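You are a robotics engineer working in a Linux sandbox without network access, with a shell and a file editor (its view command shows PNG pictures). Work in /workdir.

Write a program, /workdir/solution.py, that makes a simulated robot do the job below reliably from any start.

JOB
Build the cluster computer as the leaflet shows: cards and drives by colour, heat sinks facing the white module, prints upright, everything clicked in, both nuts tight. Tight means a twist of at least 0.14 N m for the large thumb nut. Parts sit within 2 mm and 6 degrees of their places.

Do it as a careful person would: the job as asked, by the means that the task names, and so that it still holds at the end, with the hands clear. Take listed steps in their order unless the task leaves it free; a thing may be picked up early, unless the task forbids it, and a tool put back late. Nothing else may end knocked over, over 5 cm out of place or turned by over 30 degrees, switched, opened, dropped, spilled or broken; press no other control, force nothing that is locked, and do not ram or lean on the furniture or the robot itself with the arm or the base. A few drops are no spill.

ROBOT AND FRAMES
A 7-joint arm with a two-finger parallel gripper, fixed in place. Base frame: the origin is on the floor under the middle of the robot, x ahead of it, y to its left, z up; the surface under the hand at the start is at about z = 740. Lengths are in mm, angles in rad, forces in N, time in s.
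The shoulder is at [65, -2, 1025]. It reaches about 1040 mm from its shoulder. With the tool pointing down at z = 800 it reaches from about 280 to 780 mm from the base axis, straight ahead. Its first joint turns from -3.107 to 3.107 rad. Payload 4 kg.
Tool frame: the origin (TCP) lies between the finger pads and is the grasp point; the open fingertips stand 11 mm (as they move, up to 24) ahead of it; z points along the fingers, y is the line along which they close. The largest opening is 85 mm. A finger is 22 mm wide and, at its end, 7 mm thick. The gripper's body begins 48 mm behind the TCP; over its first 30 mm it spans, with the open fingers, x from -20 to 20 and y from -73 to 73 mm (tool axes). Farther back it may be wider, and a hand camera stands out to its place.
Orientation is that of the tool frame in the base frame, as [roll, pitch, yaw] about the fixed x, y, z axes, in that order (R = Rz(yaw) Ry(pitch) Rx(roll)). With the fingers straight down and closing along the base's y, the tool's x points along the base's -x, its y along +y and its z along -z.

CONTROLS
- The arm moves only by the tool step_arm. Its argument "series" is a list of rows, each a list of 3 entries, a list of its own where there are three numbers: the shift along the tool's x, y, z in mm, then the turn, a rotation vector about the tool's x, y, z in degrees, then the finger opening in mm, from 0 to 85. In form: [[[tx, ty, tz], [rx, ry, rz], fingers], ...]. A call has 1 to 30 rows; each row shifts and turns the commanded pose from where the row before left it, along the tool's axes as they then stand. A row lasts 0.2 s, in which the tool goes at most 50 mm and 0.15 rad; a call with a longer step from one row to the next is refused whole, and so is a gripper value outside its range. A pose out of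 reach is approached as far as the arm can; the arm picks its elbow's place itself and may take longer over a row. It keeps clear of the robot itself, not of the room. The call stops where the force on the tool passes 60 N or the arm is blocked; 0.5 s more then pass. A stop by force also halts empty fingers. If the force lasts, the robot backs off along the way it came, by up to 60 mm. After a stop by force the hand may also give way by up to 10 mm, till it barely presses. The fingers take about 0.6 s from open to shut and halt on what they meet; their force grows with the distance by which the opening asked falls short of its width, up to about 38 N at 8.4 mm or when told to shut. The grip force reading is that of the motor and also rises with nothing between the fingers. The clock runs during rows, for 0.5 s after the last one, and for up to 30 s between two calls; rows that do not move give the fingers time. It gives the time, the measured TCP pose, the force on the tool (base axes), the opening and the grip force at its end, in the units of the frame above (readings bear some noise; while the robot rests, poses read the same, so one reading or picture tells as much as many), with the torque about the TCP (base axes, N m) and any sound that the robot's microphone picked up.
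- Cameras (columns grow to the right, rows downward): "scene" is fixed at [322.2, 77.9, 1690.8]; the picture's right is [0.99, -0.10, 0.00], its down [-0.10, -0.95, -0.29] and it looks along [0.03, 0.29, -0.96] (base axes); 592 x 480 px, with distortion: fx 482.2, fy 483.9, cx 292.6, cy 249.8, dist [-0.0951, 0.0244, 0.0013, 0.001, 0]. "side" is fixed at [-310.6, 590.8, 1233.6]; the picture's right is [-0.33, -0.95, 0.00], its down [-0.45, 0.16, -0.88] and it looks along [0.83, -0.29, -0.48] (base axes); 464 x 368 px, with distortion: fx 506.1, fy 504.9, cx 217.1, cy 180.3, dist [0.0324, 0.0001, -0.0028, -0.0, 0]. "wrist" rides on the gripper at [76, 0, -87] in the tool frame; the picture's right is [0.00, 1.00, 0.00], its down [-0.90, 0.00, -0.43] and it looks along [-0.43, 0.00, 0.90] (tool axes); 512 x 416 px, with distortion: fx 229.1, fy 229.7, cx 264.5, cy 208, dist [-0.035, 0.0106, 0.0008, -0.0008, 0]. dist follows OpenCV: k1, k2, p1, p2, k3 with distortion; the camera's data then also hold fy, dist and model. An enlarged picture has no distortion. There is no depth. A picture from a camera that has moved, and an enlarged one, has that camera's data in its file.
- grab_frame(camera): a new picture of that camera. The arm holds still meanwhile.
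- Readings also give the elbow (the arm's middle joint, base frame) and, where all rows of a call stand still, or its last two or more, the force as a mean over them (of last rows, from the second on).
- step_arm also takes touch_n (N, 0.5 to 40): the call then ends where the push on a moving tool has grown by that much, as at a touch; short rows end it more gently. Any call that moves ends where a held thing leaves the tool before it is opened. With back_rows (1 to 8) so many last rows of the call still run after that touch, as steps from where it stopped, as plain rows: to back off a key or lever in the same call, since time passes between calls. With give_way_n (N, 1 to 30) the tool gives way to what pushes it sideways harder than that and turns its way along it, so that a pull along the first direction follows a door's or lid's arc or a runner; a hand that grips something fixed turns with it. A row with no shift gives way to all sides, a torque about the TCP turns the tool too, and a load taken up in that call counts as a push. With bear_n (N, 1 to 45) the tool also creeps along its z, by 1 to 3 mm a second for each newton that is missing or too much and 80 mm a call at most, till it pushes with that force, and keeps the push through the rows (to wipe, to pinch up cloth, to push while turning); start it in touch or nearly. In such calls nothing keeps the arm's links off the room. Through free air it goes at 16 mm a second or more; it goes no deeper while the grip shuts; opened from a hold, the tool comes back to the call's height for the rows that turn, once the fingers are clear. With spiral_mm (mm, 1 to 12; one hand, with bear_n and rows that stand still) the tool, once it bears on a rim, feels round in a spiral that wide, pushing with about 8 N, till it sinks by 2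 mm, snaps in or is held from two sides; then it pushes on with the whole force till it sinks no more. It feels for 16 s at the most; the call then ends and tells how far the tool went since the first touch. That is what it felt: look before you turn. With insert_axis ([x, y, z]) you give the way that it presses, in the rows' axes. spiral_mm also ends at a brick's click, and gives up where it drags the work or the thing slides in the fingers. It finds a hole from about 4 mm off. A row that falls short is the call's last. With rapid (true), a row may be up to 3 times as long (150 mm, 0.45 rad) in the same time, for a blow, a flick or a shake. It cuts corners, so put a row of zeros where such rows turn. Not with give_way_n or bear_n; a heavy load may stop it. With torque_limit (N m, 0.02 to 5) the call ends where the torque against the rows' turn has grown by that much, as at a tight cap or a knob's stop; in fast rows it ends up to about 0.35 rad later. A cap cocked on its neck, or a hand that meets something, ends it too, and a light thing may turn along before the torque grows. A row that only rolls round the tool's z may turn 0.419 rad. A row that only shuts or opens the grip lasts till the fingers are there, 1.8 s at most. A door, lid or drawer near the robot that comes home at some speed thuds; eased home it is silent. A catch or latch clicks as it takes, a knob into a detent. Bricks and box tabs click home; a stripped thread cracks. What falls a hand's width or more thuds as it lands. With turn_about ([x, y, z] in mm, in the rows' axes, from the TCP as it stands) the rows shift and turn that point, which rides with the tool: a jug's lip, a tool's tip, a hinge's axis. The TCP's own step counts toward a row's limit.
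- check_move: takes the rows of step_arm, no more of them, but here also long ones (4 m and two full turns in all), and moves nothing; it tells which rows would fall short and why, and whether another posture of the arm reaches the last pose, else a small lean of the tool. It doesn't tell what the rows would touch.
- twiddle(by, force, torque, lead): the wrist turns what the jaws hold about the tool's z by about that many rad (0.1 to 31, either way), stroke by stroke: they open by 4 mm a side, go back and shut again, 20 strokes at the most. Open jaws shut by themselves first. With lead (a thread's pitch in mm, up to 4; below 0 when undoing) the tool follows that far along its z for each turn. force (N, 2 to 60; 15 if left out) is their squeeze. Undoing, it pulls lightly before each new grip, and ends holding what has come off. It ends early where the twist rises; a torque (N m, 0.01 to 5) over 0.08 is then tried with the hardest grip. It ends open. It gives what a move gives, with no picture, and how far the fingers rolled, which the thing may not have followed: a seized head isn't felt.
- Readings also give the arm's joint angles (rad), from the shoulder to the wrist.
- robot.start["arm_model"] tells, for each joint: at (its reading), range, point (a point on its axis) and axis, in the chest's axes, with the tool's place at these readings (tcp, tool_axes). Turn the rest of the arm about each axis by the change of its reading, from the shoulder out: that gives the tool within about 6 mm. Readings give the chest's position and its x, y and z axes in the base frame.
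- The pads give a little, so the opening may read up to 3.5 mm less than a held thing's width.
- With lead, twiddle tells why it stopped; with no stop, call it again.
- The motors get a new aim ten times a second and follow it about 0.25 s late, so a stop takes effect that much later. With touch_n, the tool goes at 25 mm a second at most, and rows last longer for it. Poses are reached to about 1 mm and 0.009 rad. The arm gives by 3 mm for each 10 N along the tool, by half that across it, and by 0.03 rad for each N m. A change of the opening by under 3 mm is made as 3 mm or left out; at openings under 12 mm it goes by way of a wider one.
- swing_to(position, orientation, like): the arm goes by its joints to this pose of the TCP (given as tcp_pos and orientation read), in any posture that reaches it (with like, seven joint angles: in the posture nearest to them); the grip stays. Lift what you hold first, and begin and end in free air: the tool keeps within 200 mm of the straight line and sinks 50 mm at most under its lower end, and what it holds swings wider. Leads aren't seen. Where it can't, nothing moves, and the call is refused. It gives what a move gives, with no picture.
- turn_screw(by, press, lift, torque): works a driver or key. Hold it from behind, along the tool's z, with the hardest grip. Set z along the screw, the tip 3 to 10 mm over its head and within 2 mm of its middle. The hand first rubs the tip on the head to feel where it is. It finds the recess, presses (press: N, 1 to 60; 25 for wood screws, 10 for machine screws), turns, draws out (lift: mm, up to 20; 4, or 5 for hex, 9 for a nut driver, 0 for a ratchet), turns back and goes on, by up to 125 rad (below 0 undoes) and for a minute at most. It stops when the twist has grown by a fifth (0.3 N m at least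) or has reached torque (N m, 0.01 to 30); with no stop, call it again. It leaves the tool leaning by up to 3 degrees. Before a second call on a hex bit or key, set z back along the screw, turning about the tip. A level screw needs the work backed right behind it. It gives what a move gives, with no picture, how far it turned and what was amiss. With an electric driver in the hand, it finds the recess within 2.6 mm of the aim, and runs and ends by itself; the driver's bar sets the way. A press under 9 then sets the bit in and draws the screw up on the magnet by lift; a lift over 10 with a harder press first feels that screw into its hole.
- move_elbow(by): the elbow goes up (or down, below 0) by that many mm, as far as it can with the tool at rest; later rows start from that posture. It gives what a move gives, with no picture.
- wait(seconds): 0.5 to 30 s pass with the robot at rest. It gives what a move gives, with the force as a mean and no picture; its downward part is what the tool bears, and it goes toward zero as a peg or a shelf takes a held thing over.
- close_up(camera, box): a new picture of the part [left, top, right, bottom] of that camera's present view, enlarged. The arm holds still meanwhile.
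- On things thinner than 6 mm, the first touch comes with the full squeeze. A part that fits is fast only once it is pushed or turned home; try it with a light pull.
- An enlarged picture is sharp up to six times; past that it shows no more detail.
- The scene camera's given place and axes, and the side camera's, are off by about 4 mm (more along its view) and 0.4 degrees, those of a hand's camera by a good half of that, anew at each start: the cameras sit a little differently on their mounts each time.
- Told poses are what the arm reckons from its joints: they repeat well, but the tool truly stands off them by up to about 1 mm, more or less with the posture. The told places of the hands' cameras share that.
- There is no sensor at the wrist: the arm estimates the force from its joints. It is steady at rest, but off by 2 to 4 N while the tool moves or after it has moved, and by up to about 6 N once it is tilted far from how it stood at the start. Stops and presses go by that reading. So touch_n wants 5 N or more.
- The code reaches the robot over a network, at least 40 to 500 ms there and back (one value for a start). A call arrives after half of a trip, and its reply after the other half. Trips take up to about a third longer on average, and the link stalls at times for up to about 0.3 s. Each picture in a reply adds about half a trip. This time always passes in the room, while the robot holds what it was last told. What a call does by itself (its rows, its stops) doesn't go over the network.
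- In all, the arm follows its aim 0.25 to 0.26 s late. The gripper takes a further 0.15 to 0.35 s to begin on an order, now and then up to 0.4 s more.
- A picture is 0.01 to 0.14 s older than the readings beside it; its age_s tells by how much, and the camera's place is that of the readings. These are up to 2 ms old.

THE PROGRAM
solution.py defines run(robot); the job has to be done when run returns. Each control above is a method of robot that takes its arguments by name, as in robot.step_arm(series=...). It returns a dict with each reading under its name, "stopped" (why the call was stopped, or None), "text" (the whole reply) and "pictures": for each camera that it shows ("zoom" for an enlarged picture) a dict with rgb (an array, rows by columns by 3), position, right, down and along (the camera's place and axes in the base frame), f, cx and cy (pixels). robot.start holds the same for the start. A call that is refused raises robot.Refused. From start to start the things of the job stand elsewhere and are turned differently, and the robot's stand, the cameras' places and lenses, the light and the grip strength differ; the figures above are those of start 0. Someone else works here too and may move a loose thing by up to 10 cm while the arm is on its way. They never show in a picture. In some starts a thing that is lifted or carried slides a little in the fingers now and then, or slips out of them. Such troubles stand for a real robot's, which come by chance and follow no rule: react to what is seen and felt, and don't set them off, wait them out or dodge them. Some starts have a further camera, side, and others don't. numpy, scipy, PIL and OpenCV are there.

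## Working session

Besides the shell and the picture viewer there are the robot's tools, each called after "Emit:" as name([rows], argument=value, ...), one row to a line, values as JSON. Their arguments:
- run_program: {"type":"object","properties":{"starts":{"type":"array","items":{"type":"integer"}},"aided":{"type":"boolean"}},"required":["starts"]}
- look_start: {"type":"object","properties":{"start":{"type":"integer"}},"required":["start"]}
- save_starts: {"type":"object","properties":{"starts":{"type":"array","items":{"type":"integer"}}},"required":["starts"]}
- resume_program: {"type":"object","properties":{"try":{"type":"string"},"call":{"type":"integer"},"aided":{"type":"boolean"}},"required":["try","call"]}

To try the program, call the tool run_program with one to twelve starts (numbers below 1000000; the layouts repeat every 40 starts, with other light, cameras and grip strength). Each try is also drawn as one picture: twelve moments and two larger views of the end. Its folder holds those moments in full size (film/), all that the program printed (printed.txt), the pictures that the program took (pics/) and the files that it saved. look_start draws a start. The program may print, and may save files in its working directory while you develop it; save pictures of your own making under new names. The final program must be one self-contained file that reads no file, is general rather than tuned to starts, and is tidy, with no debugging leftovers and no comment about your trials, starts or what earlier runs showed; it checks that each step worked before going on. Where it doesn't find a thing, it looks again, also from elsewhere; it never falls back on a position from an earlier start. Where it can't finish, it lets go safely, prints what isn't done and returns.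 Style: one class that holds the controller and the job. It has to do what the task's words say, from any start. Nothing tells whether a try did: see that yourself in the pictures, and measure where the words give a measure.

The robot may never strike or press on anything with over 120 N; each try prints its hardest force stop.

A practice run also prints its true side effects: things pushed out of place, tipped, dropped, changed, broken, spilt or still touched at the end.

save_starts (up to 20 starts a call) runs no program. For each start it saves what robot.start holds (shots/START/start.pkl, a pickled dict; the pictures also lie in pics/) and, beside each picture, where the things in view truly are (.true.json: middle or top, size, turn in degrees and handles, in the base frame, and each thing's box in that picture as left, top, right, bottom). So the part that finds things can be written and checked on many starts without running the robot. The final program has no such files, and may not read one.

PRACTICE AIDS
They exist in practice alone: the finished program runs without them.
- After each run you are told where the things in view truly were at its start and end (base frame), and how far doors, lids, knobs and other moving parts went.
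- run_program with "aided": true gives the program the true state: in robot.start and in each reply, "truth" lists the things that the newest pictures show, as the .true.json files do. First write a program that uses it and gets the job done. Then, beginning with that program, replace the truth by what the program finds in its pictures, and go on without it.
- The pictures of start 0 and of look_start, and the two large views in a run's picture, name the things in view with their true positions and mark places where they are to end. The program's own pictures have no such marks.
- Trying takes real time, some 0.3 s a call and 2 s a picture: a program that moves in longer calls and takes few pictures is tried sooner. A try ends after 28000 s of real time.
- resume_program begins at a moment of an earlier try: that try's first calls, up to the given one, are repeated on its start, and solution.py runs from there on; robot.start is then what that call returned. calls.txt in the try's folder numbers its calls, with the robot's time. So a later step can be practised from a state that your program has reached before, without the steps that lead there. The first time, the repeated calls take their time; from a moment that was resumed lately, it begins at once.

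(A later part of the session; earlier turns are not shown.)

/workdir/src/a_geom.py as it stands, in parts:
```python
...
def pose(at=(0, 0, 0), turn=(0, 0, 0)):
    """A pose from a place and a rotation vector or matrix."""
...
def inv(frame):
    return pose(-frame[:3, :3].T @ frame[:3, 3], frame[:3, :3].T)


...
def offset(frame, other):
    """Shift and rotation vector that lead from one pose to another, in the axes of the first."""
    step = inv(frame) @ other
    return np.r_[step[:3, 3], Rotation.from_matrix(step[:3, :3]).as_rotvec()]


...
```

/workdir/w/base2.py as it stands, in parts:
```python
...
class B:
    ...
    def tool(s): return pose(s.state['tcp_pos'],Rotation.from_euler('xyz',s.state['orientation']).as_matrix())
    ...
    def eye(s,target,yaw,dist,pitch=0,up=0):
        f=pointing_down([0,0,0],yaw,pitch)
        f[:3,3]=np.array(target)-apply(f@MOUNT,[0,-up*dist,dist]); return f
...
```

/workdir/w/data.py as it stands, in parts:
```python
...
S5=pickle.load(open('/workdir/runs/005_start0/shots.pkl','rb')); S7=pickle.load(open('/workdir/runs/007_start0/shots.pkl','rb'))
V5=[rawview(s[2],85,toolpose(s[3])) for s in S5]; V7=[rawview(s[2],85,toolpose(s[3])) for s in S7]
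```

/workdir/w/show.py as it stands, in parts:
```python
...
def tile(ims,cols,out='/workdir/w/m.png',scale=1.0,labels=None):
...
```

```bash
cd /workdir; cat src/a_geom.py
```

```text
"""Builds the cluster computer of the leaflet, guided by the wrist camera."""
from types import SimpleNamespace

import cv2
import numpy as np
from scipy.spatial.transform import Rotation

X, Y, Z = np.eye(3)


# ---------------------------------------------------------------- poses (4 x 4 matrices, mm)

def pose(at=(0, 0, 0), turn=(0, 0, 0)):
    """A pose from a place and a rotation vector or matrix."""
    out = np.eye(4)
    turn = np.asarray(turn, float)
    out[:3, :3] = turn if turn.ndim == 2 else cv2.Rodrigues(turn)[0]
    out[:3, 3] = at
    return out


def inv(frame):
    return pose(-frame[:3, :3].T @ frame[:3, 3], frame[:3, :3].T)


def apply(frame, points):
    return np.asarray(points, float) @ frame[:3, :3].T + frame[:3, 3]


def offset(frame, other):
    """Shift and rotation vector that lead from one pose to another, in the axes of the first."""
    step = inv(frame) @ other
    return np.r_[step[:3, 3], Rotation.from_matrix(step[:3, :3]).as_rotvec()]


def moved(frame, step):
    return frame @ pose(step[:3], step[3:])


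def raised(frame, height):
    return pose(height * Z) @ frame


def heading(frame):
    return np.arctan2(frame[1, 0], frame[0, 0])


def wrap(angle):
    return (angle + np.pi) % (2 * np.pi) - np.pi


def pointing_down(at, yaw, pitch=0.0):
    """A tool pose with the fingers down and the camera's side toward yaw."""
    return pose(at, yaw * Z) @ pose(turn=np.pi * X) @ pose(turn=pitch * Y)


def norm(vectors):
    return np.linalg.norm(vectors, axis=-1)


def unit(vectors):
    return vectors / np.maximum(norm(vectors), 1e-9)[..., None]


# ---------------------------------------------------------------- shapes
# An edge is an array of samples: place, the normals of its two faces, rounding, and its weight
# where it is an outline and where it is a crease.

def edge(places, first, second, rounding=0.0, outline=1.0, crease=1.0):
    out = np.empty((len(places), 12))
    out[:, :3], out[:, 3:6], out[:, 6:9] = places, first, second
    out[:, 9:] = rounding, outline, crease
    return out


def line(start, end, first, second, rounding=0.0, outline=1.0, crease=1.0, spacing=2.0):
    start, end = np.asarray(start, float), np.asarray(end, float)
    length = norm(end - start)
    margin = min(0.8 + rounding, 0.35 * length) / length
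    shares = np.linspace(margin, 1 - margin, int(np.clip(length / spacing, 2, 30)))
    return edge(start + shares[:, None] * (end - start), first, second, rounding, outline, crease)


def ring(centre, radius, face=Z, wall=1.0, rounding=0.0, crease=1.0):
    """A circle on a level face; wall is 1 round a peg and -1 in a hole."""
    angles = np.linspace(0, 2 * np.pi, int(np.clip(6 * radius, 12, 40)), endpoint=False)
    out = np.c_[np.cos(angles), np.sin(angles), 0 * angles]
    return edge(centre + radius * out, face, wall * out, rounding, 1.0, crease)


def window(centre, width, depth, weight=1.0):
    """The rim of a rectangular opening or print in a top face."""
    centre, a, b = np.asarray(centre, float), width / 2 * X, depth / 2 * Y
    return np.vstack([line(centre + s * out - along, centre + s * out + along, Z, -s * unit(out), 0, weight, weight)
                      for out, along in ((a, b), (b, a)) for s in (-1, 1)])


def block(x, y, width, depth, bottom, top, colour=None, rounding=0.0, crease=1.0, foot=1.0, outline=1.0):
    """A box; foot weighs the edges of its underside."""
    centre, half = np.array([x, y, (bottom + top) / 2]), np.array([width, depth, top - bottom]) / 2
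    edges = []
    for i, j, k in ((0, 1, 2), (0, 2, 1), (1, 2, 0)):
        for first in (-np.eye(3)[i], np.eye(3)[i]):
            for second in (-np.eye(3)[j], np.eye(3)[j]):
                middle, along = centre + (first + second) * half, np.eye(3)[k] * half
                edges.append(line(middle - along, middle + along, first, second, rounding,
                                  foot if second[2] < 0 else outline, crease))
    signs = np.array([(a, b, c) for a in (-1, 1) for b in (-1, 1) for c in (-1, 1)])
    return SimpleNamespace(centre=centre, half=half, round=False, colour=colour, edges=np.vstack(edges),
                           corners=centre + signs * half)


def peg(x, y, diameter, bottom, top, colour=None, crease=1.0, foot=1.0, outline=1.0, rounding=0.0):
    """An upright cylinder."""
    radius = diameter / 2
    rims = [ring(np.array([x, y, top]), radius, Z, 1.0, rounding, crease),
            ring(np.array([x, y, bottom]), radius, -Z, 1.0, rounding, crease)]
    rims[0][:, 10], rims[1][:, 10] = outline, foot
    sides = []
    for first in (-X, X):
        for second in (-Y, Y):
            corner = np.array([x, y, 0]) + radius * (first + second)
            side = line(corner + bottom * Z, corner + top * Z, first, second, 0, outline, 0)
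            side[:, 9] = radius
            sides.append(side)
    return SimpleNamespace(centre=np.array([x, y, (bottom + top) / 2]), round=True, colour=colour,
                           half=np.array([radius, radius, (top - bottom) / 2]), edges=np.vstack(rims + sides),
                           corners=np.vstack(rims)[:, :3])


def shape(solids, marks=()):
    """A rigid thing: its solids, and the further edges on their faces."""
    edges = np.vstack([solid.edges for solid in solids] + list(marks))
    return SimpleNamespace(solids=solids, edges=edges, corners=np.vstack([solid.corners for solid in solids]))


def hidden(points, eye, solids, slack):
    """Which points lie behind solids, grown by slack, as seen from the eye."""
    ray = eye - points
    ray = np.where(abs(ray) < 1e-6, 1e-6, ray)
    out = np.zeros(len(points), bool)
    for solid in solids:
        start, half = points - solid.centre, np.maximum(solid.half + slack, 0.05)
        low, high = (-half - start) / ray, (half - start) / ray
        enter, leave = np.minimum(low, high).max(1), np.maximum(low, high).min(1)
        enter = np.maximum(enter, 0)
        hit = enter < np.minimum(leave, 1)
        if solid.round:
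            nearest = np.clip(-(start * ray)[:, :2].sum(1) / (ray[:, :2] ** 2).sum(1), enter, leave)
            hit &= norm((start + nearest[:, None] * ray)[:, :2]) < half[0]
        out |= hit
    return out


def finger_reach(gap):
    """How far the fingertips stand ahead of the TCP at an opening."""
    return np.sqrt(57.5 ** 2 - (gap / 2 - 5.6) ** 2) - 33.0


def hand_shape(gap):
    """The gripper in the tool frame."""
    tip = finger_reach(gap)
    solids = [block(0, 0, 42, 150, -80, -45)]
    for side in (-1, 1):
        solids += [block(0, side * (gap / 2 + 3.75), 22, 7.5, tip - 38, tip),
                   block(0, side * (gap / 2 + 7), 16, 14, tip - 38, tip - 7),
                   block(0, side * (gap / 4 + 26), 38, gap / 2 + 48, -50, tip - 38)]
    return shape(solids)


# ---------------------------------------------------------------- fitting shapes to pictures

def project(view, points):
    local = apply(inv(view.camera), points)
    return view.centre + view.f * local[..., :2] / np.maximum(local[..., 2:], 1.0)


def sample(image, pixels):
    """The image's values at an array of pixels, n by m by 2."""
    pixels = pixels.astype(np.float32)
    return cv2.remap(image, pixels[..., 0], pixels[..., 1], cv2.INTER_LINEAR, borderMode=cv2.BORDER_REPLICATE)


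def edges_in_view(thing, at, view, others=()):
    """The visible samples of a shape's edges: places and directions in its frame, weights, and their numbers."""
    eye = apply(inv(at), view.camera[:3, 3])
    place, first, second = thing.edges[:, :3], thing.edges[:, 3:6], thing.edges[:, 6:9]
    rounding, outline, crease = thing.edges[:, 9:].T
    axis = place - rounding[:, None] * (first + second)
    ray = unit(eye - axis)
    a, b = (ray * first).sum(1), (ray * second).sum(1)
    both = (a > 0) & (b > 0)
    out = np.where(both[:, None], first + second, abs(b)[:, None] * first + abs(a)[:, None] * second)
    place = axis + rounding[:, None] * unit(out)
    weight = np.where(both, crease, outline) * (np.maximum(a, b) > 0.04)
    pixel = project(view, apply(at, place))
    inside = ((pixel > 4) & (pixel < np.array(view.image.shape[1::-1]) - 5)).all(1)
    keep = np.flatnonzero((weight > 0) & inside)
    keep = keep[~hidden(place[keep], eye, thing.solids, -0.3)]
    for other, frame in list(others) + view.cover:
        there = inv(frame) @ at
        keep = keep[~hidden(apply(there, place[keep]), apply(there, eye), other.solids, 0.0 if other.solids else 0)]
    return place[keep], np.cross(first, second)[keep], weight[keep], keep


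def edge_search(thing, at, view, others, reach):
    """For each visible edge sample, the steps of colour found across it within reach (mm)."""
    place, along, weight, number = edges_in_view(thing, at, view, others)
    if len(place) < 4:
        return None
    points = apply(at, place)
    pixel = project(view, points)
    run = unit(project(view, apply(at, place + 0.1 * along)) - pixel)
    across = np.c_[-run[:, 1], run[:, 0]]
    scale = view.f / apply(inv(view.camera), points)[:, 2]
    span = int(reach * np.median(scale)) + 3
    steps = np.arange(-span, span + 1.0)
    grid = pixel[:, None] + steps[None, :, None] * across[:, None]
    profile = sum(sample(view.image, grid + shift * run[:, None]) for shift in (-1.5, 0, 1.5)) / 3
    slope = norm(profile[:, 2:] - profile[:, :-2])
    left, middle, right = slope[:, :-2], slope[:, 1:-1], slope[:, 2:]
    peak = (middle > left) & (middle >= right)
    where = steps[2:-2] + 0.5 * (left - right) / np.minimum(left - 2 * middle + right, -1e-9)
    strength = peak * np.clip((middle - 0.015) / 0.08, 0, 1) * np.sqrt(middle / slope.max(1, keepdims=True).clip(1e-6))
    return SimpleNamespace(view=view, place=place, pixel=pixel, across=across, scale=scale, weight=weight,
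                           where=where * peak, strength=strength, number=number)


def edge_errors(found, at, width):
    """Each sample's distance (mm) to the step that it most likely belongs to, and the trust in that."""
    shift = ((project(found.view, apply(at, found.place)) - found.pixel) * found.across).sum(1)
    error = (found.where - shift[:, None]) / found.scale[:, None]
    width = np.maximum(width, 0.8 / found.scale)[:, None]
    likely = found.strength * np.exp(-0.5 * (error / width) ** 2)
    total = likely.sum(1)
    return (likely * error).sum(1) / (total + 1e-9), found.weight * total / (total + 0.15)


def edge_slopes(found, at):
    """How each sample moves across its edge (mm) with a small shift and turn of the thing."""
    local = apply(inv(found.view.camera) @ at, found.place)
    across = found.across
    push = np.c_[across, -(across * local[:, :2]).sum(1) / local[:, 2]] @ (inv(found.view.camera) @ at)[:3, :3]
    return np.c_[push, np.cross(found.place, push)]
```

```bash
cd /workdir; cat w/dev.py w/m_chassis.py w/m_parts.py w/base2.py w/mk.sh w/data.py
```

```text
import sys,pickle,glob,json
sys.path.insert(0,'/workdir/w')
from show import tile
import numpy as np
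np.set_printoptions(suppress=True,precision=2,linewidth=160)
for f in sorted(glob.glob('/workdir/src/[a-c]_*.py')): exec(compile(open(f).read(),f,'exec'))
def rawview(pic,gap=85,tool=None,fix=np.eye(4)):
    R=np.c_[pic['right'],pic['down'],pic['along']]; u,_,vt=np.linalg.svd(R)
    told=pose(pic['position'],u@vt)
    img=cv2.GaussianBlur(pic['rgb'].astype(np.float32),(0,0),1.0)
    img=np.log(img+25)
    v=SimpleNamespace(told=told,camera=told@fix,f=pic['f'],centre=np.array([pic['cx'],pic['cy']]),image=img,rgb=pic['rgb'],cover=[])
    if tool is not None: v.cover=[(hand_shape(gap),tool)]; v.tool=tool
    return v
def toolpose(r): return pose(r['tcp_pos'],Rotation.from_euler('xyz',r['orientation']).as_matrix())
def ortho(v,at,xr,yr,z,s):
    xs=np.arange(xr[0],xr[1],1/s); ys=np.arange(yr[1],yr[0],-1/s)
    G=np.stack(list(np.meshgrid(xs,ys))+[np.full((len(ys),len(xs)),float(z))],-1)
    im=sample(v.rgb,project(v,apply(at,G))).copy()
    return im
def grid(im,xr,yr,s,step=10):
    o=im.copy()
    for x in np.arange(np.ceil(xr[0]/step)*step,xr[1],step): cv2.line(o,(int(round((x-xr[0])*s)),0),(int(round((x-xr[0])*s)),9999),(255,255,0) if x else (255,0,0),1)
    for y in np.arange(np.ceil(yr[0]/step)*step,yr[1],step): cv2.line(o,(0,int(round((yr[1]-y)*s))),(9999,int(round((yr[1]-y)*s))),(255,255,0) if y else (255,0,0),1)
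    return cv2.addWeighted(o,0.25,im,0.75,0)
def draw(v,items,s=1,others=(),gain=1.0):
    im=cv2.resize(np.clip(v.rgb*gain,0,255).astype(np.uint8),None,fx=s,fy=s,interpolation=cv2.INTER_CUBIC)
    for th,at in items:
        pl,_,w,_=edges_in_view(th,at,v,[o for o in list(items)+list(others) if o[1] is not at])
        for p in (project(v,apply(at,pl))+0.5)*s-0.5: cv2.circle(im,(int(p[0]*16),int(p[1]*16)),14,(255,0,255),-1,cv2.LINE_AA,4)
    return im
def bundle(build,P,free,views,at,dofs=(0,1,5),fix=np.eye(4),fixfree=False,widths=(2,1.2,0.8,0.5,0.35,0.25,0.25),per_view=0,verbose=True,others=()):
    """fit model params, pose, hand-eye (and small per-view shifts)"""
    P=dict(P); nv=len(views); pv=np.zeros((nv,6))
    def cams(fix,pv):
        for v,q in zip(views,pv): v.camera=moved(v.told@fix,q)
    for w in widths:
        cams(fix,pv); th=build(**P)
        F=[edge_search(th,at,v,others,3*w) for v in views]
        for it in range(3):
            cams(fix,pv); n00=len(th.edges); th=build(**P)
            if len(th.edges)!=n00: break
            A=[];b=[];W=[]
            ths=[build(**{**P,k:P[k]+1e-3}) for k in free] if it==0 else ths; th0=th if it==0 else th0
            for iv,f in enumerate(F):
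                if f is None: continue
                def pl(t):
                    eye=apply(inv(at),f.view.camera[:3,3]); e=t.edges[f.number]
                    ax=e[:,:3]-e[:,9:10]*(e[:,3:6]+e[:,6:9]); ray=unit(eye-ax); a=(ray*e[:,3:6]).sum(1); bb=(ray*e[:,6:9]).sum(1)
                    out=np.where(((a>0)&(bb>0))[:,None],e[:,3:6]+e[:,6:9],abs(bb)[:,None]*e[:,3:6]+abs(a)[:,None]*e[:,6:9])
                    return ax+e[:,9:10]*unit(out)
                if len(th.edges)!=(n0:=getattr(f,'n0',len(th.edges))): continue
                f.n0=n0
                f.place=pl(th); p0=pl(th0)
                e,t=edge_errors(f,at,w); J=edge_slopes(f,at)
                Jp=np.array([((pl(x)-p0)*J[:,:3]).sum(1)/1e-3 if len(x.edges)==n0 else 0*e for x in ths]).reshape(len(free),len(e)).T
                rel=inv(f.view.camera)@at; loc=apply(rel,f.place); push=J[:,:3]@rel[:3,:3].T
                Jc=-np.c_[push,np.cross(loc,push)]
                Jv=np.zeros((len(e),6*nv)); Jv[:,6*iv:6*iv+6]=Jc
                A.append(np.c_[J[:,list(dofs)],Jp,Jc,Jv]);b.append(e);W.append(t)
            if not A: break
            A=np.vstack(A);b=np.concatenate(b);W=np.concatenate(W)/max(w,0.3)**2
            nd,nf=len(dofs),len(free)
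            pri=np.r_[np.full(nd,1e-4),np.full(nf,0.5),(1/np.array([3,3,3,.01,.01,.01])**2 if fixfree else np.full(6,1e12)),np.tile(1/np.array([per_view+1e-6]*3+[per_view/400+1e-9]*3)**2,nv)]
            cur=np.r_[np.zeros(nd+nf),offset(np.eye(4),fix)*fixfree,pv.ravel()]
            H=A.T@(A*W[:,None])+np.diag(pri); d=np.linalg.solve(H,A.T@(W*b)-pri*cur)
            s=np.zeros(6); s[list(dofs)]=d[:nd]; at=moved(at,s)
            for k,x in zip(free,d[nd:nd+nf]): P[k]+=x
            fix=moved(fix,d[nd+nf:nd+nf+6]); pv+=d[nd+nf+6:].reshape(nv,6)
    cams(fix,pv)
    if verbose:
        sd=np.sqrt(np.diag(np.linalg.inv(H)))
        print('at',at[:3,3],np.degrees(Rotation.from_matrix(at[:3,:3]).as_euler('xyz')),'rms',np.sqrt((W*b*b).sum()/W.sum()).round(3),'trust',(W.mean()*max(w,.3)**2).round(2))
        print(' '.join(f'{k}={P[k]:.2f}' for k in free))
        if fixfree: print('fix',offset(np.eye(4),fix)*[1,1,1,57.3,57.3,57.3])
    return P,at,fix,pv
def chassis(W=204,D=120,H=10,y0=10,rx=90,rd=4.6,rh=98,td=5,tl=86,sx=74,sy=23,sk=58,sh=16,sd=6.6,px=26,py=36,ph=24,pd=3,fy=56,fw=56.6,fd=26.6,fh=20,fiw=53,fid=23,bx=36,by=-45.7,bw=48.6,bd=3,x0=0,r=0.8,b0=3,qd=3,qh=21):
    S=[block(x0,y0,W,D,b0,H,'navy',rounding=r,foot=0.3,crease=0.5),block(0,fy,fw,fd,H,fh,'black',crease=0.3)]
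    for s in(-1,1):
        S+=[peg(s*rx,0,rd,H,tl,crease=0),peg(s*rx,0,td,tl,rh,rounding=1.2,crease=0,foot=0)]
        for t in(-1,1): S.append(peg(s*px,t*py,pd,H,ph,rounding=1,crease=0))
    for x,y in((-sx,-sy),(-sx,sy),(sx,-sy),(sk,sy)): S+=[peg(x,y,sd,H,sh),peg(x,y,qd,sh,qh,rounding=1.2,crease=0)]
    return shape(S,[window([bx,by,H],bw,bd),window([0,fy,fh],fiw,fid,0.5)])
def back(W=160,D=56,t=2,c1=39,c2=13,cw=8.4,cd=46,ch=13,iw=4,idd=42,mx=66,mw=19,md=31,mh=8,miw=16,mid=28,hd=3.6,mx2=66):
    S=[block(0,0,W,D,0,t,'board',crease=0.3,foot=0.5)];M=[]
    for x in(-c1,-c2,c2,c1): S.append(block(x,0,cw,cd,t,ch,crease=0.7)); M.append(window([x,0,ch],iw,idd))
    for x in(-mx2,mx): S.append(block(x,0,mw,md,t,mh,crease=0.7)); M.append(window([x,0,mh],miw,mid))
    for x,y in((-74,-23),(-74,23),(74,-23),(58,23)): M.append(ring(np.array([x,y,t]),hd/2,Z,-1))
    return shape(S,M)
def module(W=22,D=34,H=28,z0=6,r=0.8,pw=14,pd=26):
    return shape([block(0,0,W,D,z0,H,'x',rounding=r,crease=0.6),block(0,0,pw,pd,0,z0,'black',crease=0)])
def fan(W=50,D=20,H=50,r=1.8):
    return shape([block(0,0,W,D,0,H,'black',rounding=r,crease=0.1,foot=0.6)])
def guide(W=108,D=12,H=41,r=0.0,nw=5,nd=4.5,sw=2.2,c1=39,c2=13,sz=38):
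    M=[]
    for x in(-c1,-c2,c2,c1):
        for s in(-1,1):
            M.append(line([x+s*nw/2,D/2,H],[x+s*nw/2,D/2-nd,H],Z,-s*X))
            M.append(line([x+s*sw/2,D/2,0],[x+s*sw/2,D/2,sz],Y,-s*X,crease=1,outline=1))
        M.append(line([x-nw/2,D/2-nd,H],[x+nw/2,D/2-nd,H],Z,Y))
    return shape([block(0,0,W,D,0,H,'cream',rounding=r,crease=0.7,foot=0.5)],M)
def plate(W=202,D=58,H=4,hx=90,hd=6,ww=14,wd=47,c1=39,c2=13):
    return shape([block(0,0,W,D,0,H,'black',crease=0.2)],[window([x,0,H],ww,wd) for x in(-c1,-c2,c2,c1)]+[ring(np.array([s*hx,0,H]),hd/2,Z,-1) for s in(-1,1)])
def card(hw=12,hd=44,h0=62,H=76,r=1.5,sw=5,sd=12,t=1.8,D=64,p0=9,p1=55,kw=10,kd=30,k0=22,k1=52,nd=40):
    return shape([block(0,0,hw,hd,h0,H,'x',rounding=r,crease=0.3),block(0,0,t,D,p0,p1,'black',crease=0),block(0,0,t,nd,0,h0,'black',crease=0),block(kw/2,0,kw,kd,k0,k1,'fins',crease=0.5)],[window([0,0,H],sw,sd)])
def drive(W=8,D=17,z0=8,z1=31,H=35,r=2,cw=8,cd=17,r2=1.5):
    return shape([block(0,0,W,D,z0,z1,'x',rounding=r,crease=0.1),block(0,0,cw,cd,z1,H,'silver',rounding=r2,crease=0.3)])
def pillar(D=12,H=74,cd=8,bd=5.6,cz=72.8):
    return shape([peg(0,0,D,0,H,'silver',foot=0.4)],[ring(np.array([0,0,H]),cd/2,Z,-1),ring(np.array([0,0,cz]),bd/2,Z,-1)])
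def nut(D=18,H=9,bd=5):
    return shape([peg(0,0,D,0,H,'gold')],[ring(np.array([0,0,H]),bd/2,Z,-1)])
import time,pickle,os
LOG=open('log.txt','w')
np.set_printoptions(suppress=True,precision=2,linewidth=200)
def log(*a): print(*a,file=LOG,flush=True)
MOUNT=pose([75.66,0,-88.0],np.array([[0,-0.903,-0.4298],[1,0,0],[0,-0.4298,0.903]])/np.array([1,1.00007,1.00007]))
class B:
    def __init__(s,robot):
        s.robot=robot; s.state=robot.start; s.aim=s.tool; s.gap=85 if s.state['finger_gap']>84 else 0; s.shots=[]
    @property
    def tool(s): return pose(s.state['tcp_pos'],Rotation.from_euler('xyz',s.state['orientation']).as_matrix())
    def rows(s,a,b,step):
        az=lambda f: np.arctan2(f[1,3],f[0,3]-60)
        ra=wrap(heading(a)-az(a)-0.12); rb=wrap(heading(b)-az(b)-0.12)
        spin=rb-ra+wrap(az(b)-az(a))
        short=wrap(heading(b)-heading(a))
        if abs(short)<0.3: spin=short
        rest=offset(pose(turn=spin*Z)@a,b)[3:]
        n=int(max(1,np.ceil(norm(b[:3,3]-a[:3,3])/step),np.ceil((abs(spin)+norm(rest))/0.14)))
        out=[];last=a
        for k in np.arange(1,n+1)/n:
            f=pose(turn=k*spin*Z)@a@pose(turn=k*rest); f[:3,3]=a[:3,3]+k*(b[:3,3]-a[:3,3])
            d=offset(last,f); out.append([d[:3].tolist(),np.degrees(d[3:]).tolist(),float(s.gap)]); last=f
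        return out
    def go(s,*goals,step=40,still=0,**kw):
        rows=[];a=s.aim
        for g in goals: rows+=s.rows(a,g,step); a=g
        rows+=[[[0,0,0],[0,0,0],float(s.gap)]]*still
        far=norm(a[:3,3]-s.aim[:3,3])
        for i in range(0,len(rows),30):
            s.state=s.robot.step_arm(series=rows[i:i+30],**kw)
            if s.state['stopped']: break
        e=offset(a,s.tool)
        if s.state['stopped'] or 'bear_n' in kw or 'give_way_n' in kw: s.aim=s.tool
        else: s.aim=moved(a,e*(0.5 if far>50 else 0.0))
        log('go',a[:3,3],'err',e*[1,1,1,57,57,57],kw,'F',s.state['force'],'gap',s.state['finger_gap'],s.state['grasp_force'],'t',s.state['clock'],s.state['stopped'] or '',extra(s.state))
    def travel(s,g,z=930,**kw):
        a=s.aim; up=lambda f: raised(f,max(0,z-f[2,3]))
        s.go(up(a),up(g),g,**kw)
    def grip(s,gap):
        s.gap=gap; s.go(still=1)
    def shot(s,points,tag='',camera='wrist',pad=1.1):
        if camera=='wrist': v=SimpleNamespace(camera=s.tool@MOUNT,f=229.1,centre=np.array([264.5,208])); size=np.array([512,416])
        else:
            p=s.cams[camera]; v=SimpleNamespace(camera=pose(p['position'],np.c_[p['right'],p['down'],p['along']]),f=p['f'],centre=np.array([p['cx'],p['cy']])); size=np.array(p['rgb'].shape[1::-1])
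        u=project(v,points); c=(u.max(0)+u.min(0))/2; h=np.maximum((u.max(0)-u.min(0))/2*pad,size/12)
        box=np.r_[np.clip(c-h,0,size-20),np.clip(c+h,20,size)]
        pic=s.robot.close_up(camera=camera,box=[int(x) for x in box])['pictures']['zoom']
        s.shots.append((tag,camera,pic,s.state)); pickle.dump(s.shots,open('shots.pkl','wb')); return pic
    def eye(s,target,yaw,dist,pitch=0,up=0):
        f=pointing_down([0,0,0],yaw,pitch)
        f[:3,3]=np.array(target)-apply(f@MOUNT,[0,-up*dist,dist]); return f
def extra(st):
    known=('clock','tcp_pos','orientation','force','wrist_torque','finger_gap','grasp_force','joint','elbow','chest')
    return ' | '.join(l for l in st['text'].split('\n') if not l.startswith(known))
def cube(c,r): return np.array(c)+r*np.array([(a,b,d) for a in(-1,1) for b in(-1,1) for d in(-1,1)])
#!/bin/bash
cat /workdir/src/[a-c]_*.py /workdir/w/base2.py - > /workdir/solution.py
exec(open('/workdir/w/dev.py').read())
import inspect
def defaults(f): return {k:float(v.default) for k,v in inspect.signature(f).parameters.items() if not isinstance(v.default,str)}
S5=pickle.load(open('/workdir/runs/005_start0/shots.pkl','rb')); S7=pickle.load(open('/workdir/runs/007_start0/shots.pkl','rb'))
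V5=[rawview(s[2],85,toolpose(s[3])) for s in S5]; V7=[rawview(s[2],85,toolpose(s[3])) for s in S7]
```

View /workdir/start0/pics/000_scene.png

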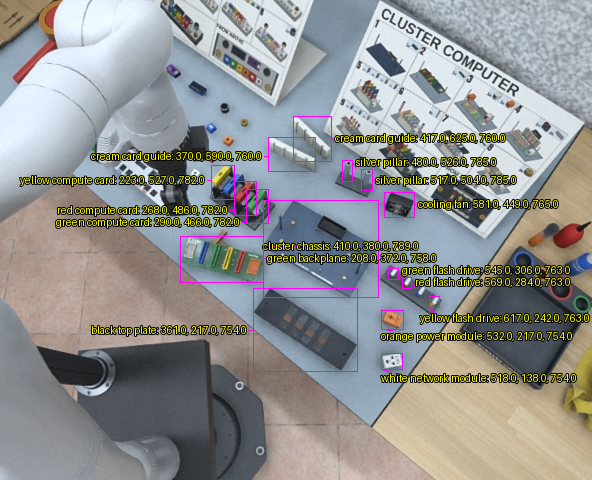

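View /workdir/start0/pics/000_wrist.png

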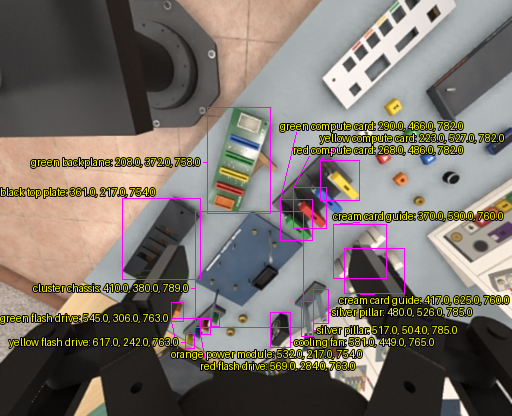

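```bash
cd /workdir; cat w/lay.py w/show.py w/mont.py; ls runs/005_start0 runs/007_start0 shots/0 shots/0/pics; python3 -c "
import json
d=json.load(open('shots/0/pics/000_scene.true.json'))
print(type(d)); 
for t in (d if isinstance(d,list) else d.get('things',d)): print(t)
" | cut -c1-330
```

```text
import json,glob,pickle,numpy as np
import cv2
def things(s):
    T=[]
    for c in ('scene','wrist','side'):
        try: L=json.load(open(f'/workdir/shots/{s}/pics/000_{c}.true.json'))['things']
        except FileNotFoundError: continue
        for t in L:
            if not any(u['name']==t['name'] and u['centre']==t['centre'] for u in T): T.append(t)
    return T
if __name__=='__main__':
  names=set()
  for s in range(40):
    T=things(s); d=pickle.load(open(f'shots/{s}/start.pkl','rb'))
    for t in T: names.add((t['name'],tuple(t['size'])))
    ch=[t for t in T if t['name']=='cluster chassis']
    sc=d['pictures']['scene']
    print(s,len(T),ch[0]['centre'] if ch else None,ch[0]['yaw'] if ch else None,ch[0]['foot_top_z'] if ch else None,'tcp',d['tcp_pos'],d['orientation'],'chest',d['chest position'],np.round(d['chest axes'][0],2),'cam',sc['position'],sc['f'],list(d['pictures']),d['pictures']['wrist']['f'],d['pictures']['wrist']['rgb'].shape,sc['rgb'].shape)
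  for n in sorted(names): print(n)
import pickle,sys,cv2,numpy as np
def tile(ims,cols,out='/workdir/w/m.png',scale=1.0,labels=None):
    ims=[cv2.resize(np.ascontiguousarray(i[...,::-1]),None,fx=scale,fy=scale,interpolation=cv2.INTER_AREA if scale<1 else cv2.INTER_CUBIC) for i in ims]
    h=max(i.shape[0] for i in ims);w=max(i.shape[1] for i in ims)
    M=np.zeros(((len(ims)+cols-1)//cols*h,cols*w,3),np.uint8)
    for k,i in enumerate(ims):
        if labels: cv2.putText(i,str(labels[k]),(3,12),cv2.FONT_HERSHEY_SIMPLEX,0.45,(0,255,255),1)
        M[k//cols*h:k//cols*h+i.shape[0],k%cols*w:k%cols*w+i.shape[1]]=i
    cv2.imwrite(out,M)
import sys,cv2,numpy as np
def mont(files,out,cols=3,scale=1.0,crop=None):
    ims=[]
    for f in files:
        im=cv2.imread(f)
        if crop: im=im[crop[1]:crop[3],crop[0]:crop[2]]
        im=cv2.resize(im,None,fx=scale,fy=scale,interpolation=cv2.INTER_CUBIC if scale>1 else cv2.INTER_AREA)
        cv2.putText(im,f[-28:],(3,12),cv2.FONT_HERSHEY_SIMPLEX,0.4,(0,255,255),1)
        ims.append(im)
    h=max(i.shape[0] for i in ims);w=max(i.shape[1] for i in ims)
    rows=(len(ims)+cols-1)//cols
    M=np.zeros((rows*h,cols*w,3),np.uint8)
    for k,i in enumerate(ims):
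        M[k//cols*h:k//cols*h+i.shape[0],k%cols*w:k%cols*w+i.shape[1]]=i
    cv2.imwrite(out,M)
if __name__=='__main__':
    mont(sys.argv[4:],sys.argv[1],int(sys.argv[2]),float(sys.argv[3]))
runs/005_start0:
calls.txt
film
film.png
pics
printed.txt
shots.pkl
solution.py

runs/007_start0:
calls.txt
film
film.png
log.txt
pics
printed.txt
shots.pkl
solution.py

shots/0:
pics
start.pkl

shots/0/pics:
000_scene.json
000_scene.png
000_scene.true.json
000_side.json
000_side.png
000_side.true.json
000_wrist.json
000_wrist.png
000_wrist.true.json
<class 'dict'>
{'name': 'cluster chassis', 'centre': [410.0, 380.0, 789.0], 'size': [204.0, 120.0, 98.0], 'yaw': -37.0, 'tilt': 0, 'foot_top_z': [740.0, 838.0], 'box': [263, 200, 378, 297]}
{'name': 'cream card guide', 'centre': [370.0, 590.0, 760.0], 'size': [108.0, 12.0, 41.0], 'yaw': -34.0, 'tilt': 0, 'foot_top_z': [740.0, 781.0], 'box': [268, 137, 315, 171]}
{'name': 'cream card guide', 'centre': [417.0, 625.0, 760.0], 'size': [108.0, 12.0, 41.0], 'yaw': -53.0, 'tilt': 0, 'foot_top_z': [740.0, 781.0], 'box': [293, 116, 331, 161]}
{'name': 'cooling fan', 'centre': [581.0, 449.0, 765.0], 'size': [50.0, 20.0, 50.0], 'yaw': 153.0, 'tilt': 0, 'foot_top_z': [740.0, 790.0], 'box': [384, 192, 414, 217]}
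{'name': 'silver pillar', 'centre': [480.0, 526.0, 785.0], 'size': [12.0, 12.0, 74.0], 'yaw': -31.0, 'tilt': 0, 'foot_top_z': [748.0, 822.0], 'box': [342, 160, 352, 181]}
{'name': 'silver pillar', 'centre': [517.0, 504.0, 785.0], 'size': [12.0, 12.0, 74.0], 'yaw': -31.0, 'tilt': 0, 'foot_top_z': [748.0, 822.0], 'box': [361, 169, 372, 190]}
{'name': 'black top plate', 'centre': [361.0, 217.0, 754.0], 'size': [202.0, 58.0, 4.0], 'yaw': -39.0, 'tilt': 0, 'foot_top_z': [752.0, 756.0], 'box': [253, 288, 357, 371]}
{'name': 'green backplane', 'centre': [208.0, 372.0, 758.0], 'size': [160.0, 56.0, 13.0], 'yaw': 160.0, 'tilt': 0, 'foot_top_z': [752.0, 765.0], 'box': [180, 236, 263, 282]}
{'name': 'orange power module', 'centre': [532.0, 217.0, 754.0], 'size': [22.0, 34.0, 28.0], 'yaw': 60.0, 'tilt': 0, 'foot_top_z': [740.0, 768.0], 'box': [381, 310, 403, 329]}
{'name': 'white network module', 'centre': [518.0, 138.0, 754.0], 'size': [22.0, 34.0, 28.0], 'yaw': 94.0, 'tilt': 0, 'foot_top_z': [740.0, 768.0], 'box': [381, 353, 402, 369]}
{'name': 'red compute card', 'centre': [268.0, 486.0, 782.0], 'size': [16.0, 64.0, 76.0], 'yaw': -42.0, 'tilt': 0, 'foot_top_z': [744.0, 820.0], 'box': [234, 181, 256, 215]}
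{'name': 'red flash drive', 'centre': [569.0, 284.0, 763.0], 'size': [8.0, 17.0, 35.0], 'yaw': -42.0, 'tilt': 0, 'foot_top_z': [745.0, 780.0], 'box': [402, 277, 411, 288]}
{'name': 'yellow compute card', 'centre': [223.0, 527.0, 782.0], 'size': [16.0, 64.0, 76.0], 'yaw': -42.0, 'tilt': 0, 'foot_top_z': [744.0, 820.0], 'box': [211, 165, 234, 199]}
{'name': 'yellow flash drive', 'centre': [617.0, 242.0, 763.0], 'size': [8.0, 17.0, 35.0], 'yaw': -42.0, 'tilt': 0, 'foot_top_z': [745.0, 780.0], 'box': [429, 296, 439, 307]}
{'name': 'green compute card', 'centre': [290.0, 466.0, 782.0], 'size': [16.0, 64.0, 76.0], 'yaw': -42.0, 'tilt': 0, 'foot_top_z': [744.0, 820.0], 'box': [246, 189, 268, 223]}
{'name': 'green flash drive', 'centre': [545.0, 306.0, 763.0], 'size': [8.0, 17.0, 35.0], 'yaw': -42.0, 'tilt': 0, 'foot_top_z': [745.0, 780.0], 'box': [388, 268, 398, 279]}
```

```bash
cd /workdir; cat > w/t4.py <<'E'
exec(open('/workdir/w/data.py').read())
print([(i,s[0],s[1],s[2]['rgb'].shape) for i,s in enumerate(S5)])
print([(i,s[0],s[1],s[2]['rgb'].shape) for i,s in enumerate(S7)])
tile([s[2]['rgb'] for s in S7],7,scale=0.45,labels=[f'{i}{s[0]}' for i,s in enumerate(S7)])
tile([s[2]['rgb'] for s in S5],5,out='/workdir/w/m2.png',scale=0.55,labels=[f'{i}{s[0]}' for i,s in enumerate(S5)])
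E
python3 w/t4.py
```

```text
[(0, 'chassis', np.float64(-2.2165681500327983), (416, 512, 3)), (1, 'guide', np.float64(-2.2165681500327983), (416, 512, 3)), (2, 'fan', np.float64(-2.2165681500327983), (416, 512, 3)), (3, 'pillar', np.float64(-2.2165681500327983), (416, 512, 3)), (4, 'plate', np.float64(-2.2165681500327983), (416, 512, 3)), (5, 'back', np.float64(-2.2165681500327983), (416, 512, 3)), (6, 'orange', np.float64(-2.2165681500327983), (416, 512, 3)), (7, 'white', np.float64(-2.2165681500327983), (416, 512, 3)), (8, 'cards', np.float64(-2.2165681500327983), (416, 512, 3)), (9, 'drives', np.float64(-2.2165681500327983), (416, 512, 3)), (10, 'nut', np.float64(-2.2165681500327983), (416, 512, 3)), (11, 'chassis', np.float64(-3.787364476827695), (416, 512, 3)), (12, 'guide', np.float64(-3.787364476827695), (416, 512, 3)), (13, 'fan', np.float64(-3.787364476827695), (416, 512, 3)), (14, 'pillar', np.float64(-3.787364476827695), (416, 512, 3)), (15, 'plate', np.float64(-3.787364476827695), (416, 512, 3)), (16, 'back', np.float64(-3.787364476827695), (416, 512, 3)), (17, 'orange', np.float64(-3.787364476827695), (416, 512, 3)), (18, 'white', np.float64(-3.787364476827695), (416, 512, 3)), (19, 'cards', np.float64(-3.787364476827695), (416, 512, 3)), (20, 'drives', np.float64(-3.787364476827695), (416, 512, 3)), (21, 'nut', np.float64(-3.787364476827695), (416, 512, 3)), (22, 'chassis', np.float64(-5.358160803622591), (416, 512, 3)), (23, 'fan', np.float64(-5.358160803622591), (416, 512, 3)), (24, 'pillar', np.float64(-5.358160803622591), (416, 512, 3)), (25, 'plate', np.float64(-5.358160803622591), (416, 512, 3)), (26, 'back', np.float64(-5.358160803622591), (416, 512, 3)), (27, 'orange', np.float64(-5.358160803622591), (416, 512, 3)), (28, 'white', np.float64(-5.358160803622591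), (416, 512, 3)), (29, 'cards', np.float64(-5.358160803622591), (416, 512, 3)), (30, 'drives', np.float64(-5.358160803622591), (416, 512, 3)), (31, 'nut', np.float64(-5.358160803622591), (416, 512, 3)), (32, 'chassis', np.float64(-6.928957130417488), (416, 512, 3)), (33, 'fan', np.float64(-6.928957130417488), (416, 512, 3)), (34, 'pillar', np.float64(-6.928957130417488), (416, 512, 3)), (35, 'plate', np.float64(-6.928957130417488), (416, 512, 3)), (36, 'back', np.float64(-6.928957130417488), (416, 512, 3)), (37, 'orange', np.float64(-6.928957130417488), (416, 512, 3)), (38, 'white', np.float64(-6.928957130417488), (416, 512, 3)), (39, 'cards', np.float64(-6.928957130417488), (416, 512, 3)), (40, 'drives', np.float64(-6.928957130417488), (416, 512, 3)), (41, 'nut', np.float64(-6.928957130417488), (416, 512, 3))]
[(0, 'chassis', 'wrist', (416, 512, 3)), (1, 'chassis', 'wrist', (416, 512, 3)), (2, 'chassis', 'wrist', (416, 512, 3)), (3, 'chassis', 'wrist', (416, 512, 3)), (4, 'chassis', 'wrist', (416, 512, 3)), (5, 'chassis', 'wrist', (416, 512, 3)), (6, 'chassis', 'wrist', (416, 512, 3)), (7, 'chassis', 'wrist', (416, 512, 3)), (8, 'chassis', 'wrist', (416, 512, 3)), (9, 'chassis', 'wrist', (416, 512, 3)), (10, 'guide', 'wrist', (416, 512, 3)), (11, 'guide', 'wrist', (416, 512, 3)), (12, 'guide', 'wrist', (416, 512, 3)), (13, 'guide', 'wrist', (416, 512, 3)), (14, 'fan', 'wrist', (416, 512, 3)), (15, 'fan', 'wrist', (416, 512, 3)), (16, 'fan', 'wrist', (416, 512, 3)), (17, 'pillar', 'wrist', (416, 512, 3)), (18, 'pillar', 'wrist', (416, 512, 3)), (19, 'plate', 'wrist', (416, 512, 3)), (20, 'plate', 'wrist', (416, 512, 3)), (21, 'plate', 'wrist', (416, 512, 3)), (22, 'back', 'wrist', (416, 512, 3)), (23, 'back', 'wrist', (416, 512, 3)), (24, 'back', 'wrist', (416, 512, 3)),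 (25, 'back', 'wrist', (416, 512, 3)), (26, 'orange', 'wrist', (416, 512, 3)), (27, 'orange', 'wrist', (416, 512, 3)), (28, 'orange', 'wrist', (416, 512, 3)), (29, 'white', 'wrist', (416, 512, 3)), (30, 'white', 'wrist', (416, 512, 3)), (31, 'white', 'wrist', (416, 512, 3)), (32, 'cards', 'wrist', (416, 512, 3)), (33, 'cards', 'wrist', (416, 512, 3)), (34, 'cards', 'wrist', (416, 512, 3)), (35, 'cards', 'wrist', (416, 512, 3)), (36, 'drives', 'wrist', (416, 512, 3)), (37, 'drives', 'wrist', (416, 512, 3)), (38, 'drives', 'wrist', (416, 512, 3)), (39, 'drives', 'wrist', (416, 512, 3)), (40, 'nut', 'wrist', (416, 512, 3)), (41, 'nut', 'wrist', (416, 512, 3))]
```

View /workdir/w/m.png

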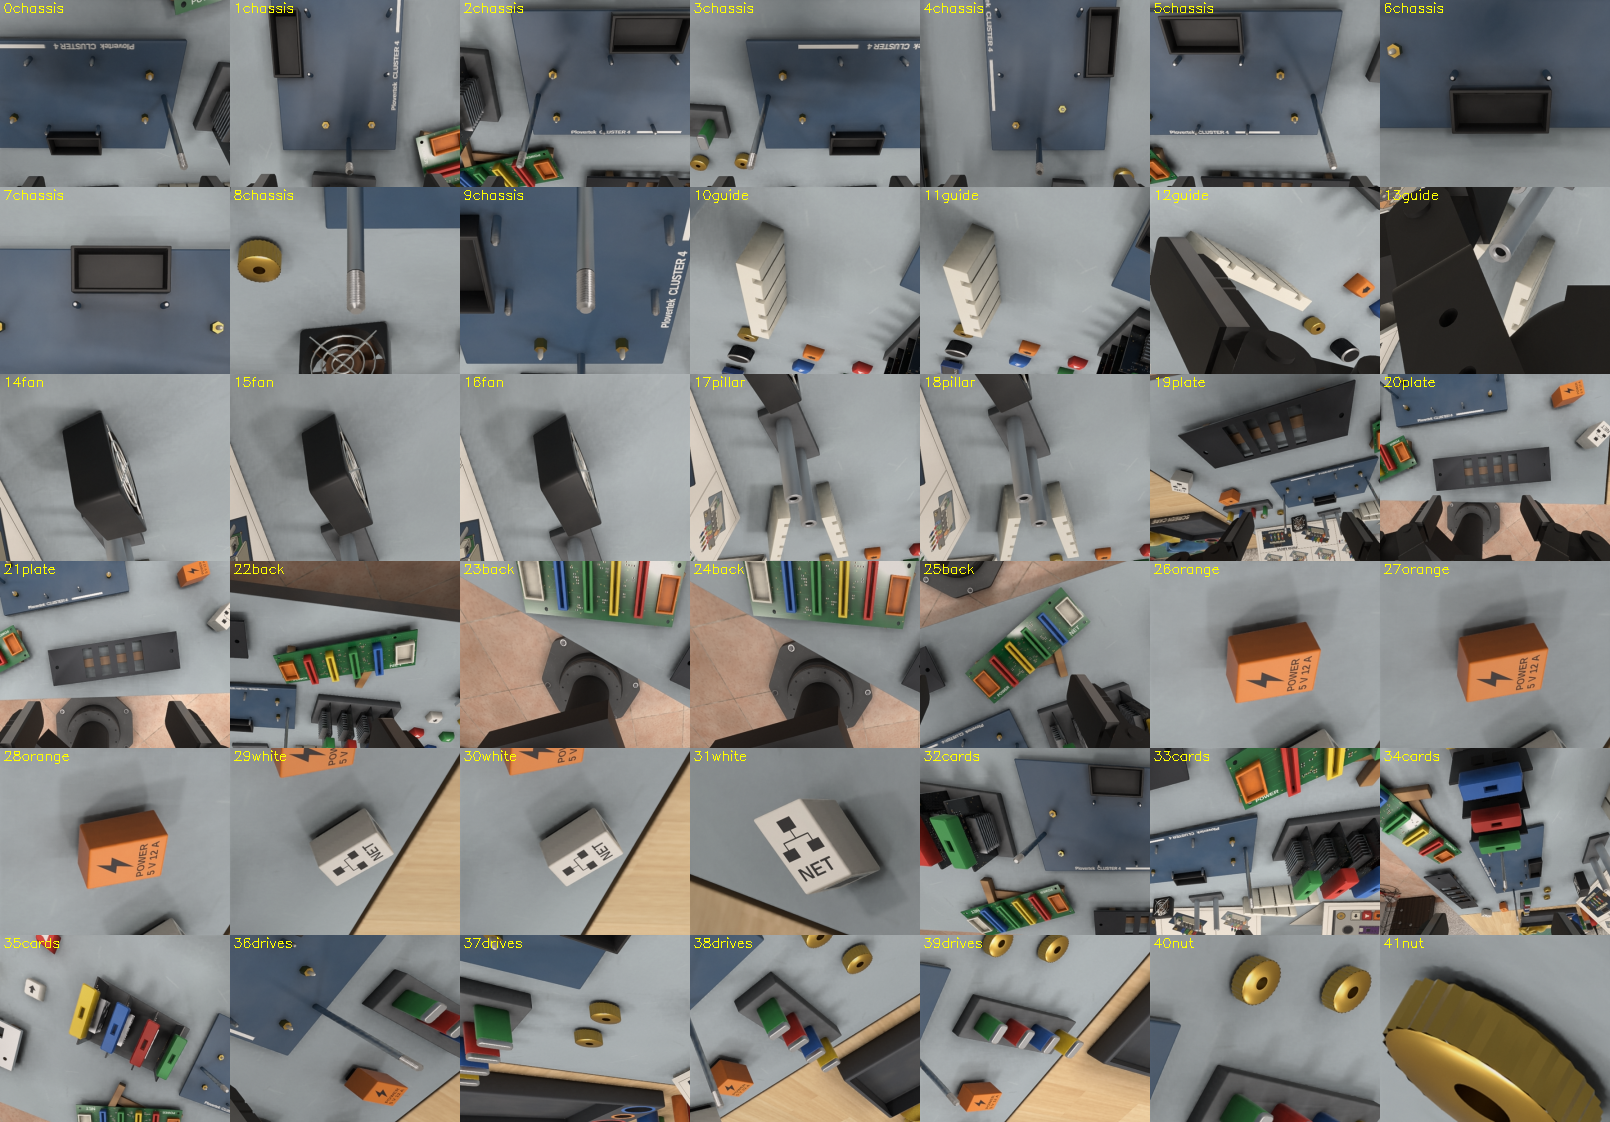

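```bash
cd /workdir; cat > w/t4.py <<'E'
exec(open('/workdir/w/data.py').read())
d=pickle.load(open('shots/0/start.pkl','rb'))
print(d.keys()); print(d['arm_model'])
print({k:v for k,v in S7[3][2].items() if k!='rgb'})
print({k:v for k,v in S7[3][3].items() if k!='pictures'})
A=[];b=[]
for v in V7+V5:
    A.append(np.c_[v.tool[:3,:3],np.eye(3)]); b.append(v.told[:3,3]-v.tool[:3,3])
x=np.linalg.lstsq(np.vstack(A),np.concatenate(b),rcond=None)[0]; print(x)
r=(np.concatenate(b)-np.vstack(A)@x).reshape(-1,3); print(r.std(0)); print(r[:12].T)
print(np.array([v.tool[:3,3] for v in V7[:12]]).T)
print(np.array([(v.told@inv(pose(x[:3],(inv(v.tool)@v.told)[:3,:3])))[:3,3] for v in V7[:12]]).T)
print(np.degrees([offset(inv(V7[0].tool)@V7[0].told,inv(v.tool)@v.told)[3:] for v in V7]).std(0))
E
python3 w/t4.py
```

```text
dict_keys(['stopped', 'text', 'clock', 'tcp_pos', 'orientation', 'force', 'wrist_torque', 'finger_gap', 'grasp_force', 'joint angles', 'elbow', 'chest position', 'chest axes', 'pictures', 'arm_model'])
{'at': [1.2699, 0.33109, -0.0014, 1.52332, 0.00035, 1.28666, 1.87047], 'range': [[-3.05433, 3.05433], [-2.19911, 2.19911], [-3.05433, 3.05433], [0.03491, 2.53073], [-3.05433, 3.05433], [-2.04204, 2.04204], [-3.05433, 3.05433]], 'point': [[60.0, 0.0, -128.4], [65.1, -1.6, 0.0], [91.5, 61.8, 199.0], [105.7, 129.0, 397.9], [158.6, 322.1, 339.6], [188.4, 419.4, 309.9], [188.2, 419.5, 142.5]], 'axis': [[0.0, 0.0, 1.0], [-0.9551, 0.2963, 0.0], [-0.0963, -0.3105, -0.9457], [-0.9555, 0.295, 0.0005], [-0.2831, -0.9174, 0.2799], [-0.9555, 0.2949, 0.0002], [0.0, -0.0005, 1.0]], 'slides': [False, False, False, False, False, False, False], 'tcp': [188.2, 419.6, 0.4], 'tool_axes': [[-1.0, -0.0003, 0.0], [-0.0003, 1.0, 0.0005], [0.0, 0.0005, -1.0]]}
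{'position': array([380.6, 257.7, 929.2]), 'right': array([-0.8,  0.6,  0. ]), 'down': array([0.45, 0.59, 0.68]), 'along': array([ 0.41,  0.54, -0.74]), 'f': 472.2, 'cx': 262.9, 'cy': 314.5, 'age_s': 0.022}
{'stopped': None, 'text': "clock: 24.0\ntcp_pos: [439.1, 335.1, 867.4]\norientation: [3.138, 0.301, -2.218]\nforce: [-1.3, -2.3, -0.9]\nwrist_torque: [0.31, -0.09, 0.01]\nfinger_gap: 85.2\ngrasp_force: 0.1\njoint angles: [1.3, 0.653, 0.939, 1.913, -1.004, 0.763, -2.021]\nelbow: [137.2, 247.9, 1356.1]\njoints allow a turn about the tool's z of: [1.222, -6.283]\nchest position: [0.0, 0.1, 1024.9]\nchest axes: [[1.0, 0.0, 0.0], [0.0, 1.0, 0.0], [0.0, 0.0, 1.0]]", 'clock': 24.0, 'tcp_pos': [439.1, 335.1, 867.4], 'orientation': [3.138, 0.301, -2.218], 'force': [-1.3, -2.3, -0.9], 'wrist_torque': [0.31, -0.09, 0.01], 'finger_gap': 85.2, 'grasp_force': 0.1, 'joint angles': [1.3, 0.653, 0.939, 1.913, -1.004, 0.763, -2.021], 'elbow': [137.2, 247.9, 1356.1], "joints allow a turn about the tool's z of": [1.222, -6.283], 'chest position': [0.0, 0.1, 1024.9], 'chest axes': [[1.0, 0.0, 0.0], [0.0, 1.0, 0.0], [0.0, 0.0, 1.0]]}
[ 75.69  -0.04 -86.95   0.15   0.73   1.07]
[0.2 0.2 0.2]
[[ 0.    0.03  0.2   0.2  -0.27 -0.09 -0.27 -0.13 -0.03 -0.05  0.02  0.01]
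 [-0.26  0.18 -0.04  0.32  0.14  0.11  0.3   0.2  -0.37 -0.05  0.12 -0.19]
 [ 0.03  0.07  0.33  0.13 -0.18  0.03  0.18 -0.06 -0.08 -0.05 -0.    0.01]]
[[359.3 326.4 368.5 439.1 482.1 449.3 448.4 394.4 459.9 497.2 477.5 471.3]
 [395.8 430.4 408.5 335.1 313.7 348.4 430.9 359.4 297.1 301.8 339.  338.3]
 [867.4 857.9 867.8 867.4 857.7 867.5 855.1 839.4 913.6 913.1 920.8 901.8]]
[[359.45 326.58 368.84 439.44 481.98 449.35 448.27 394.41 460.01 497.3  477.67 471.45]
 [396.26 431.31 409.19 336.15 314.57 349.23 431.93 360.33 297.45 302.48 339.85 338.84]
 [868.5  859.03 869.2  868.6  858.59 868.59 856.35 840.41 914.58 914.11 921.86 902.88]]
[0.05 0.04 0.03]
```

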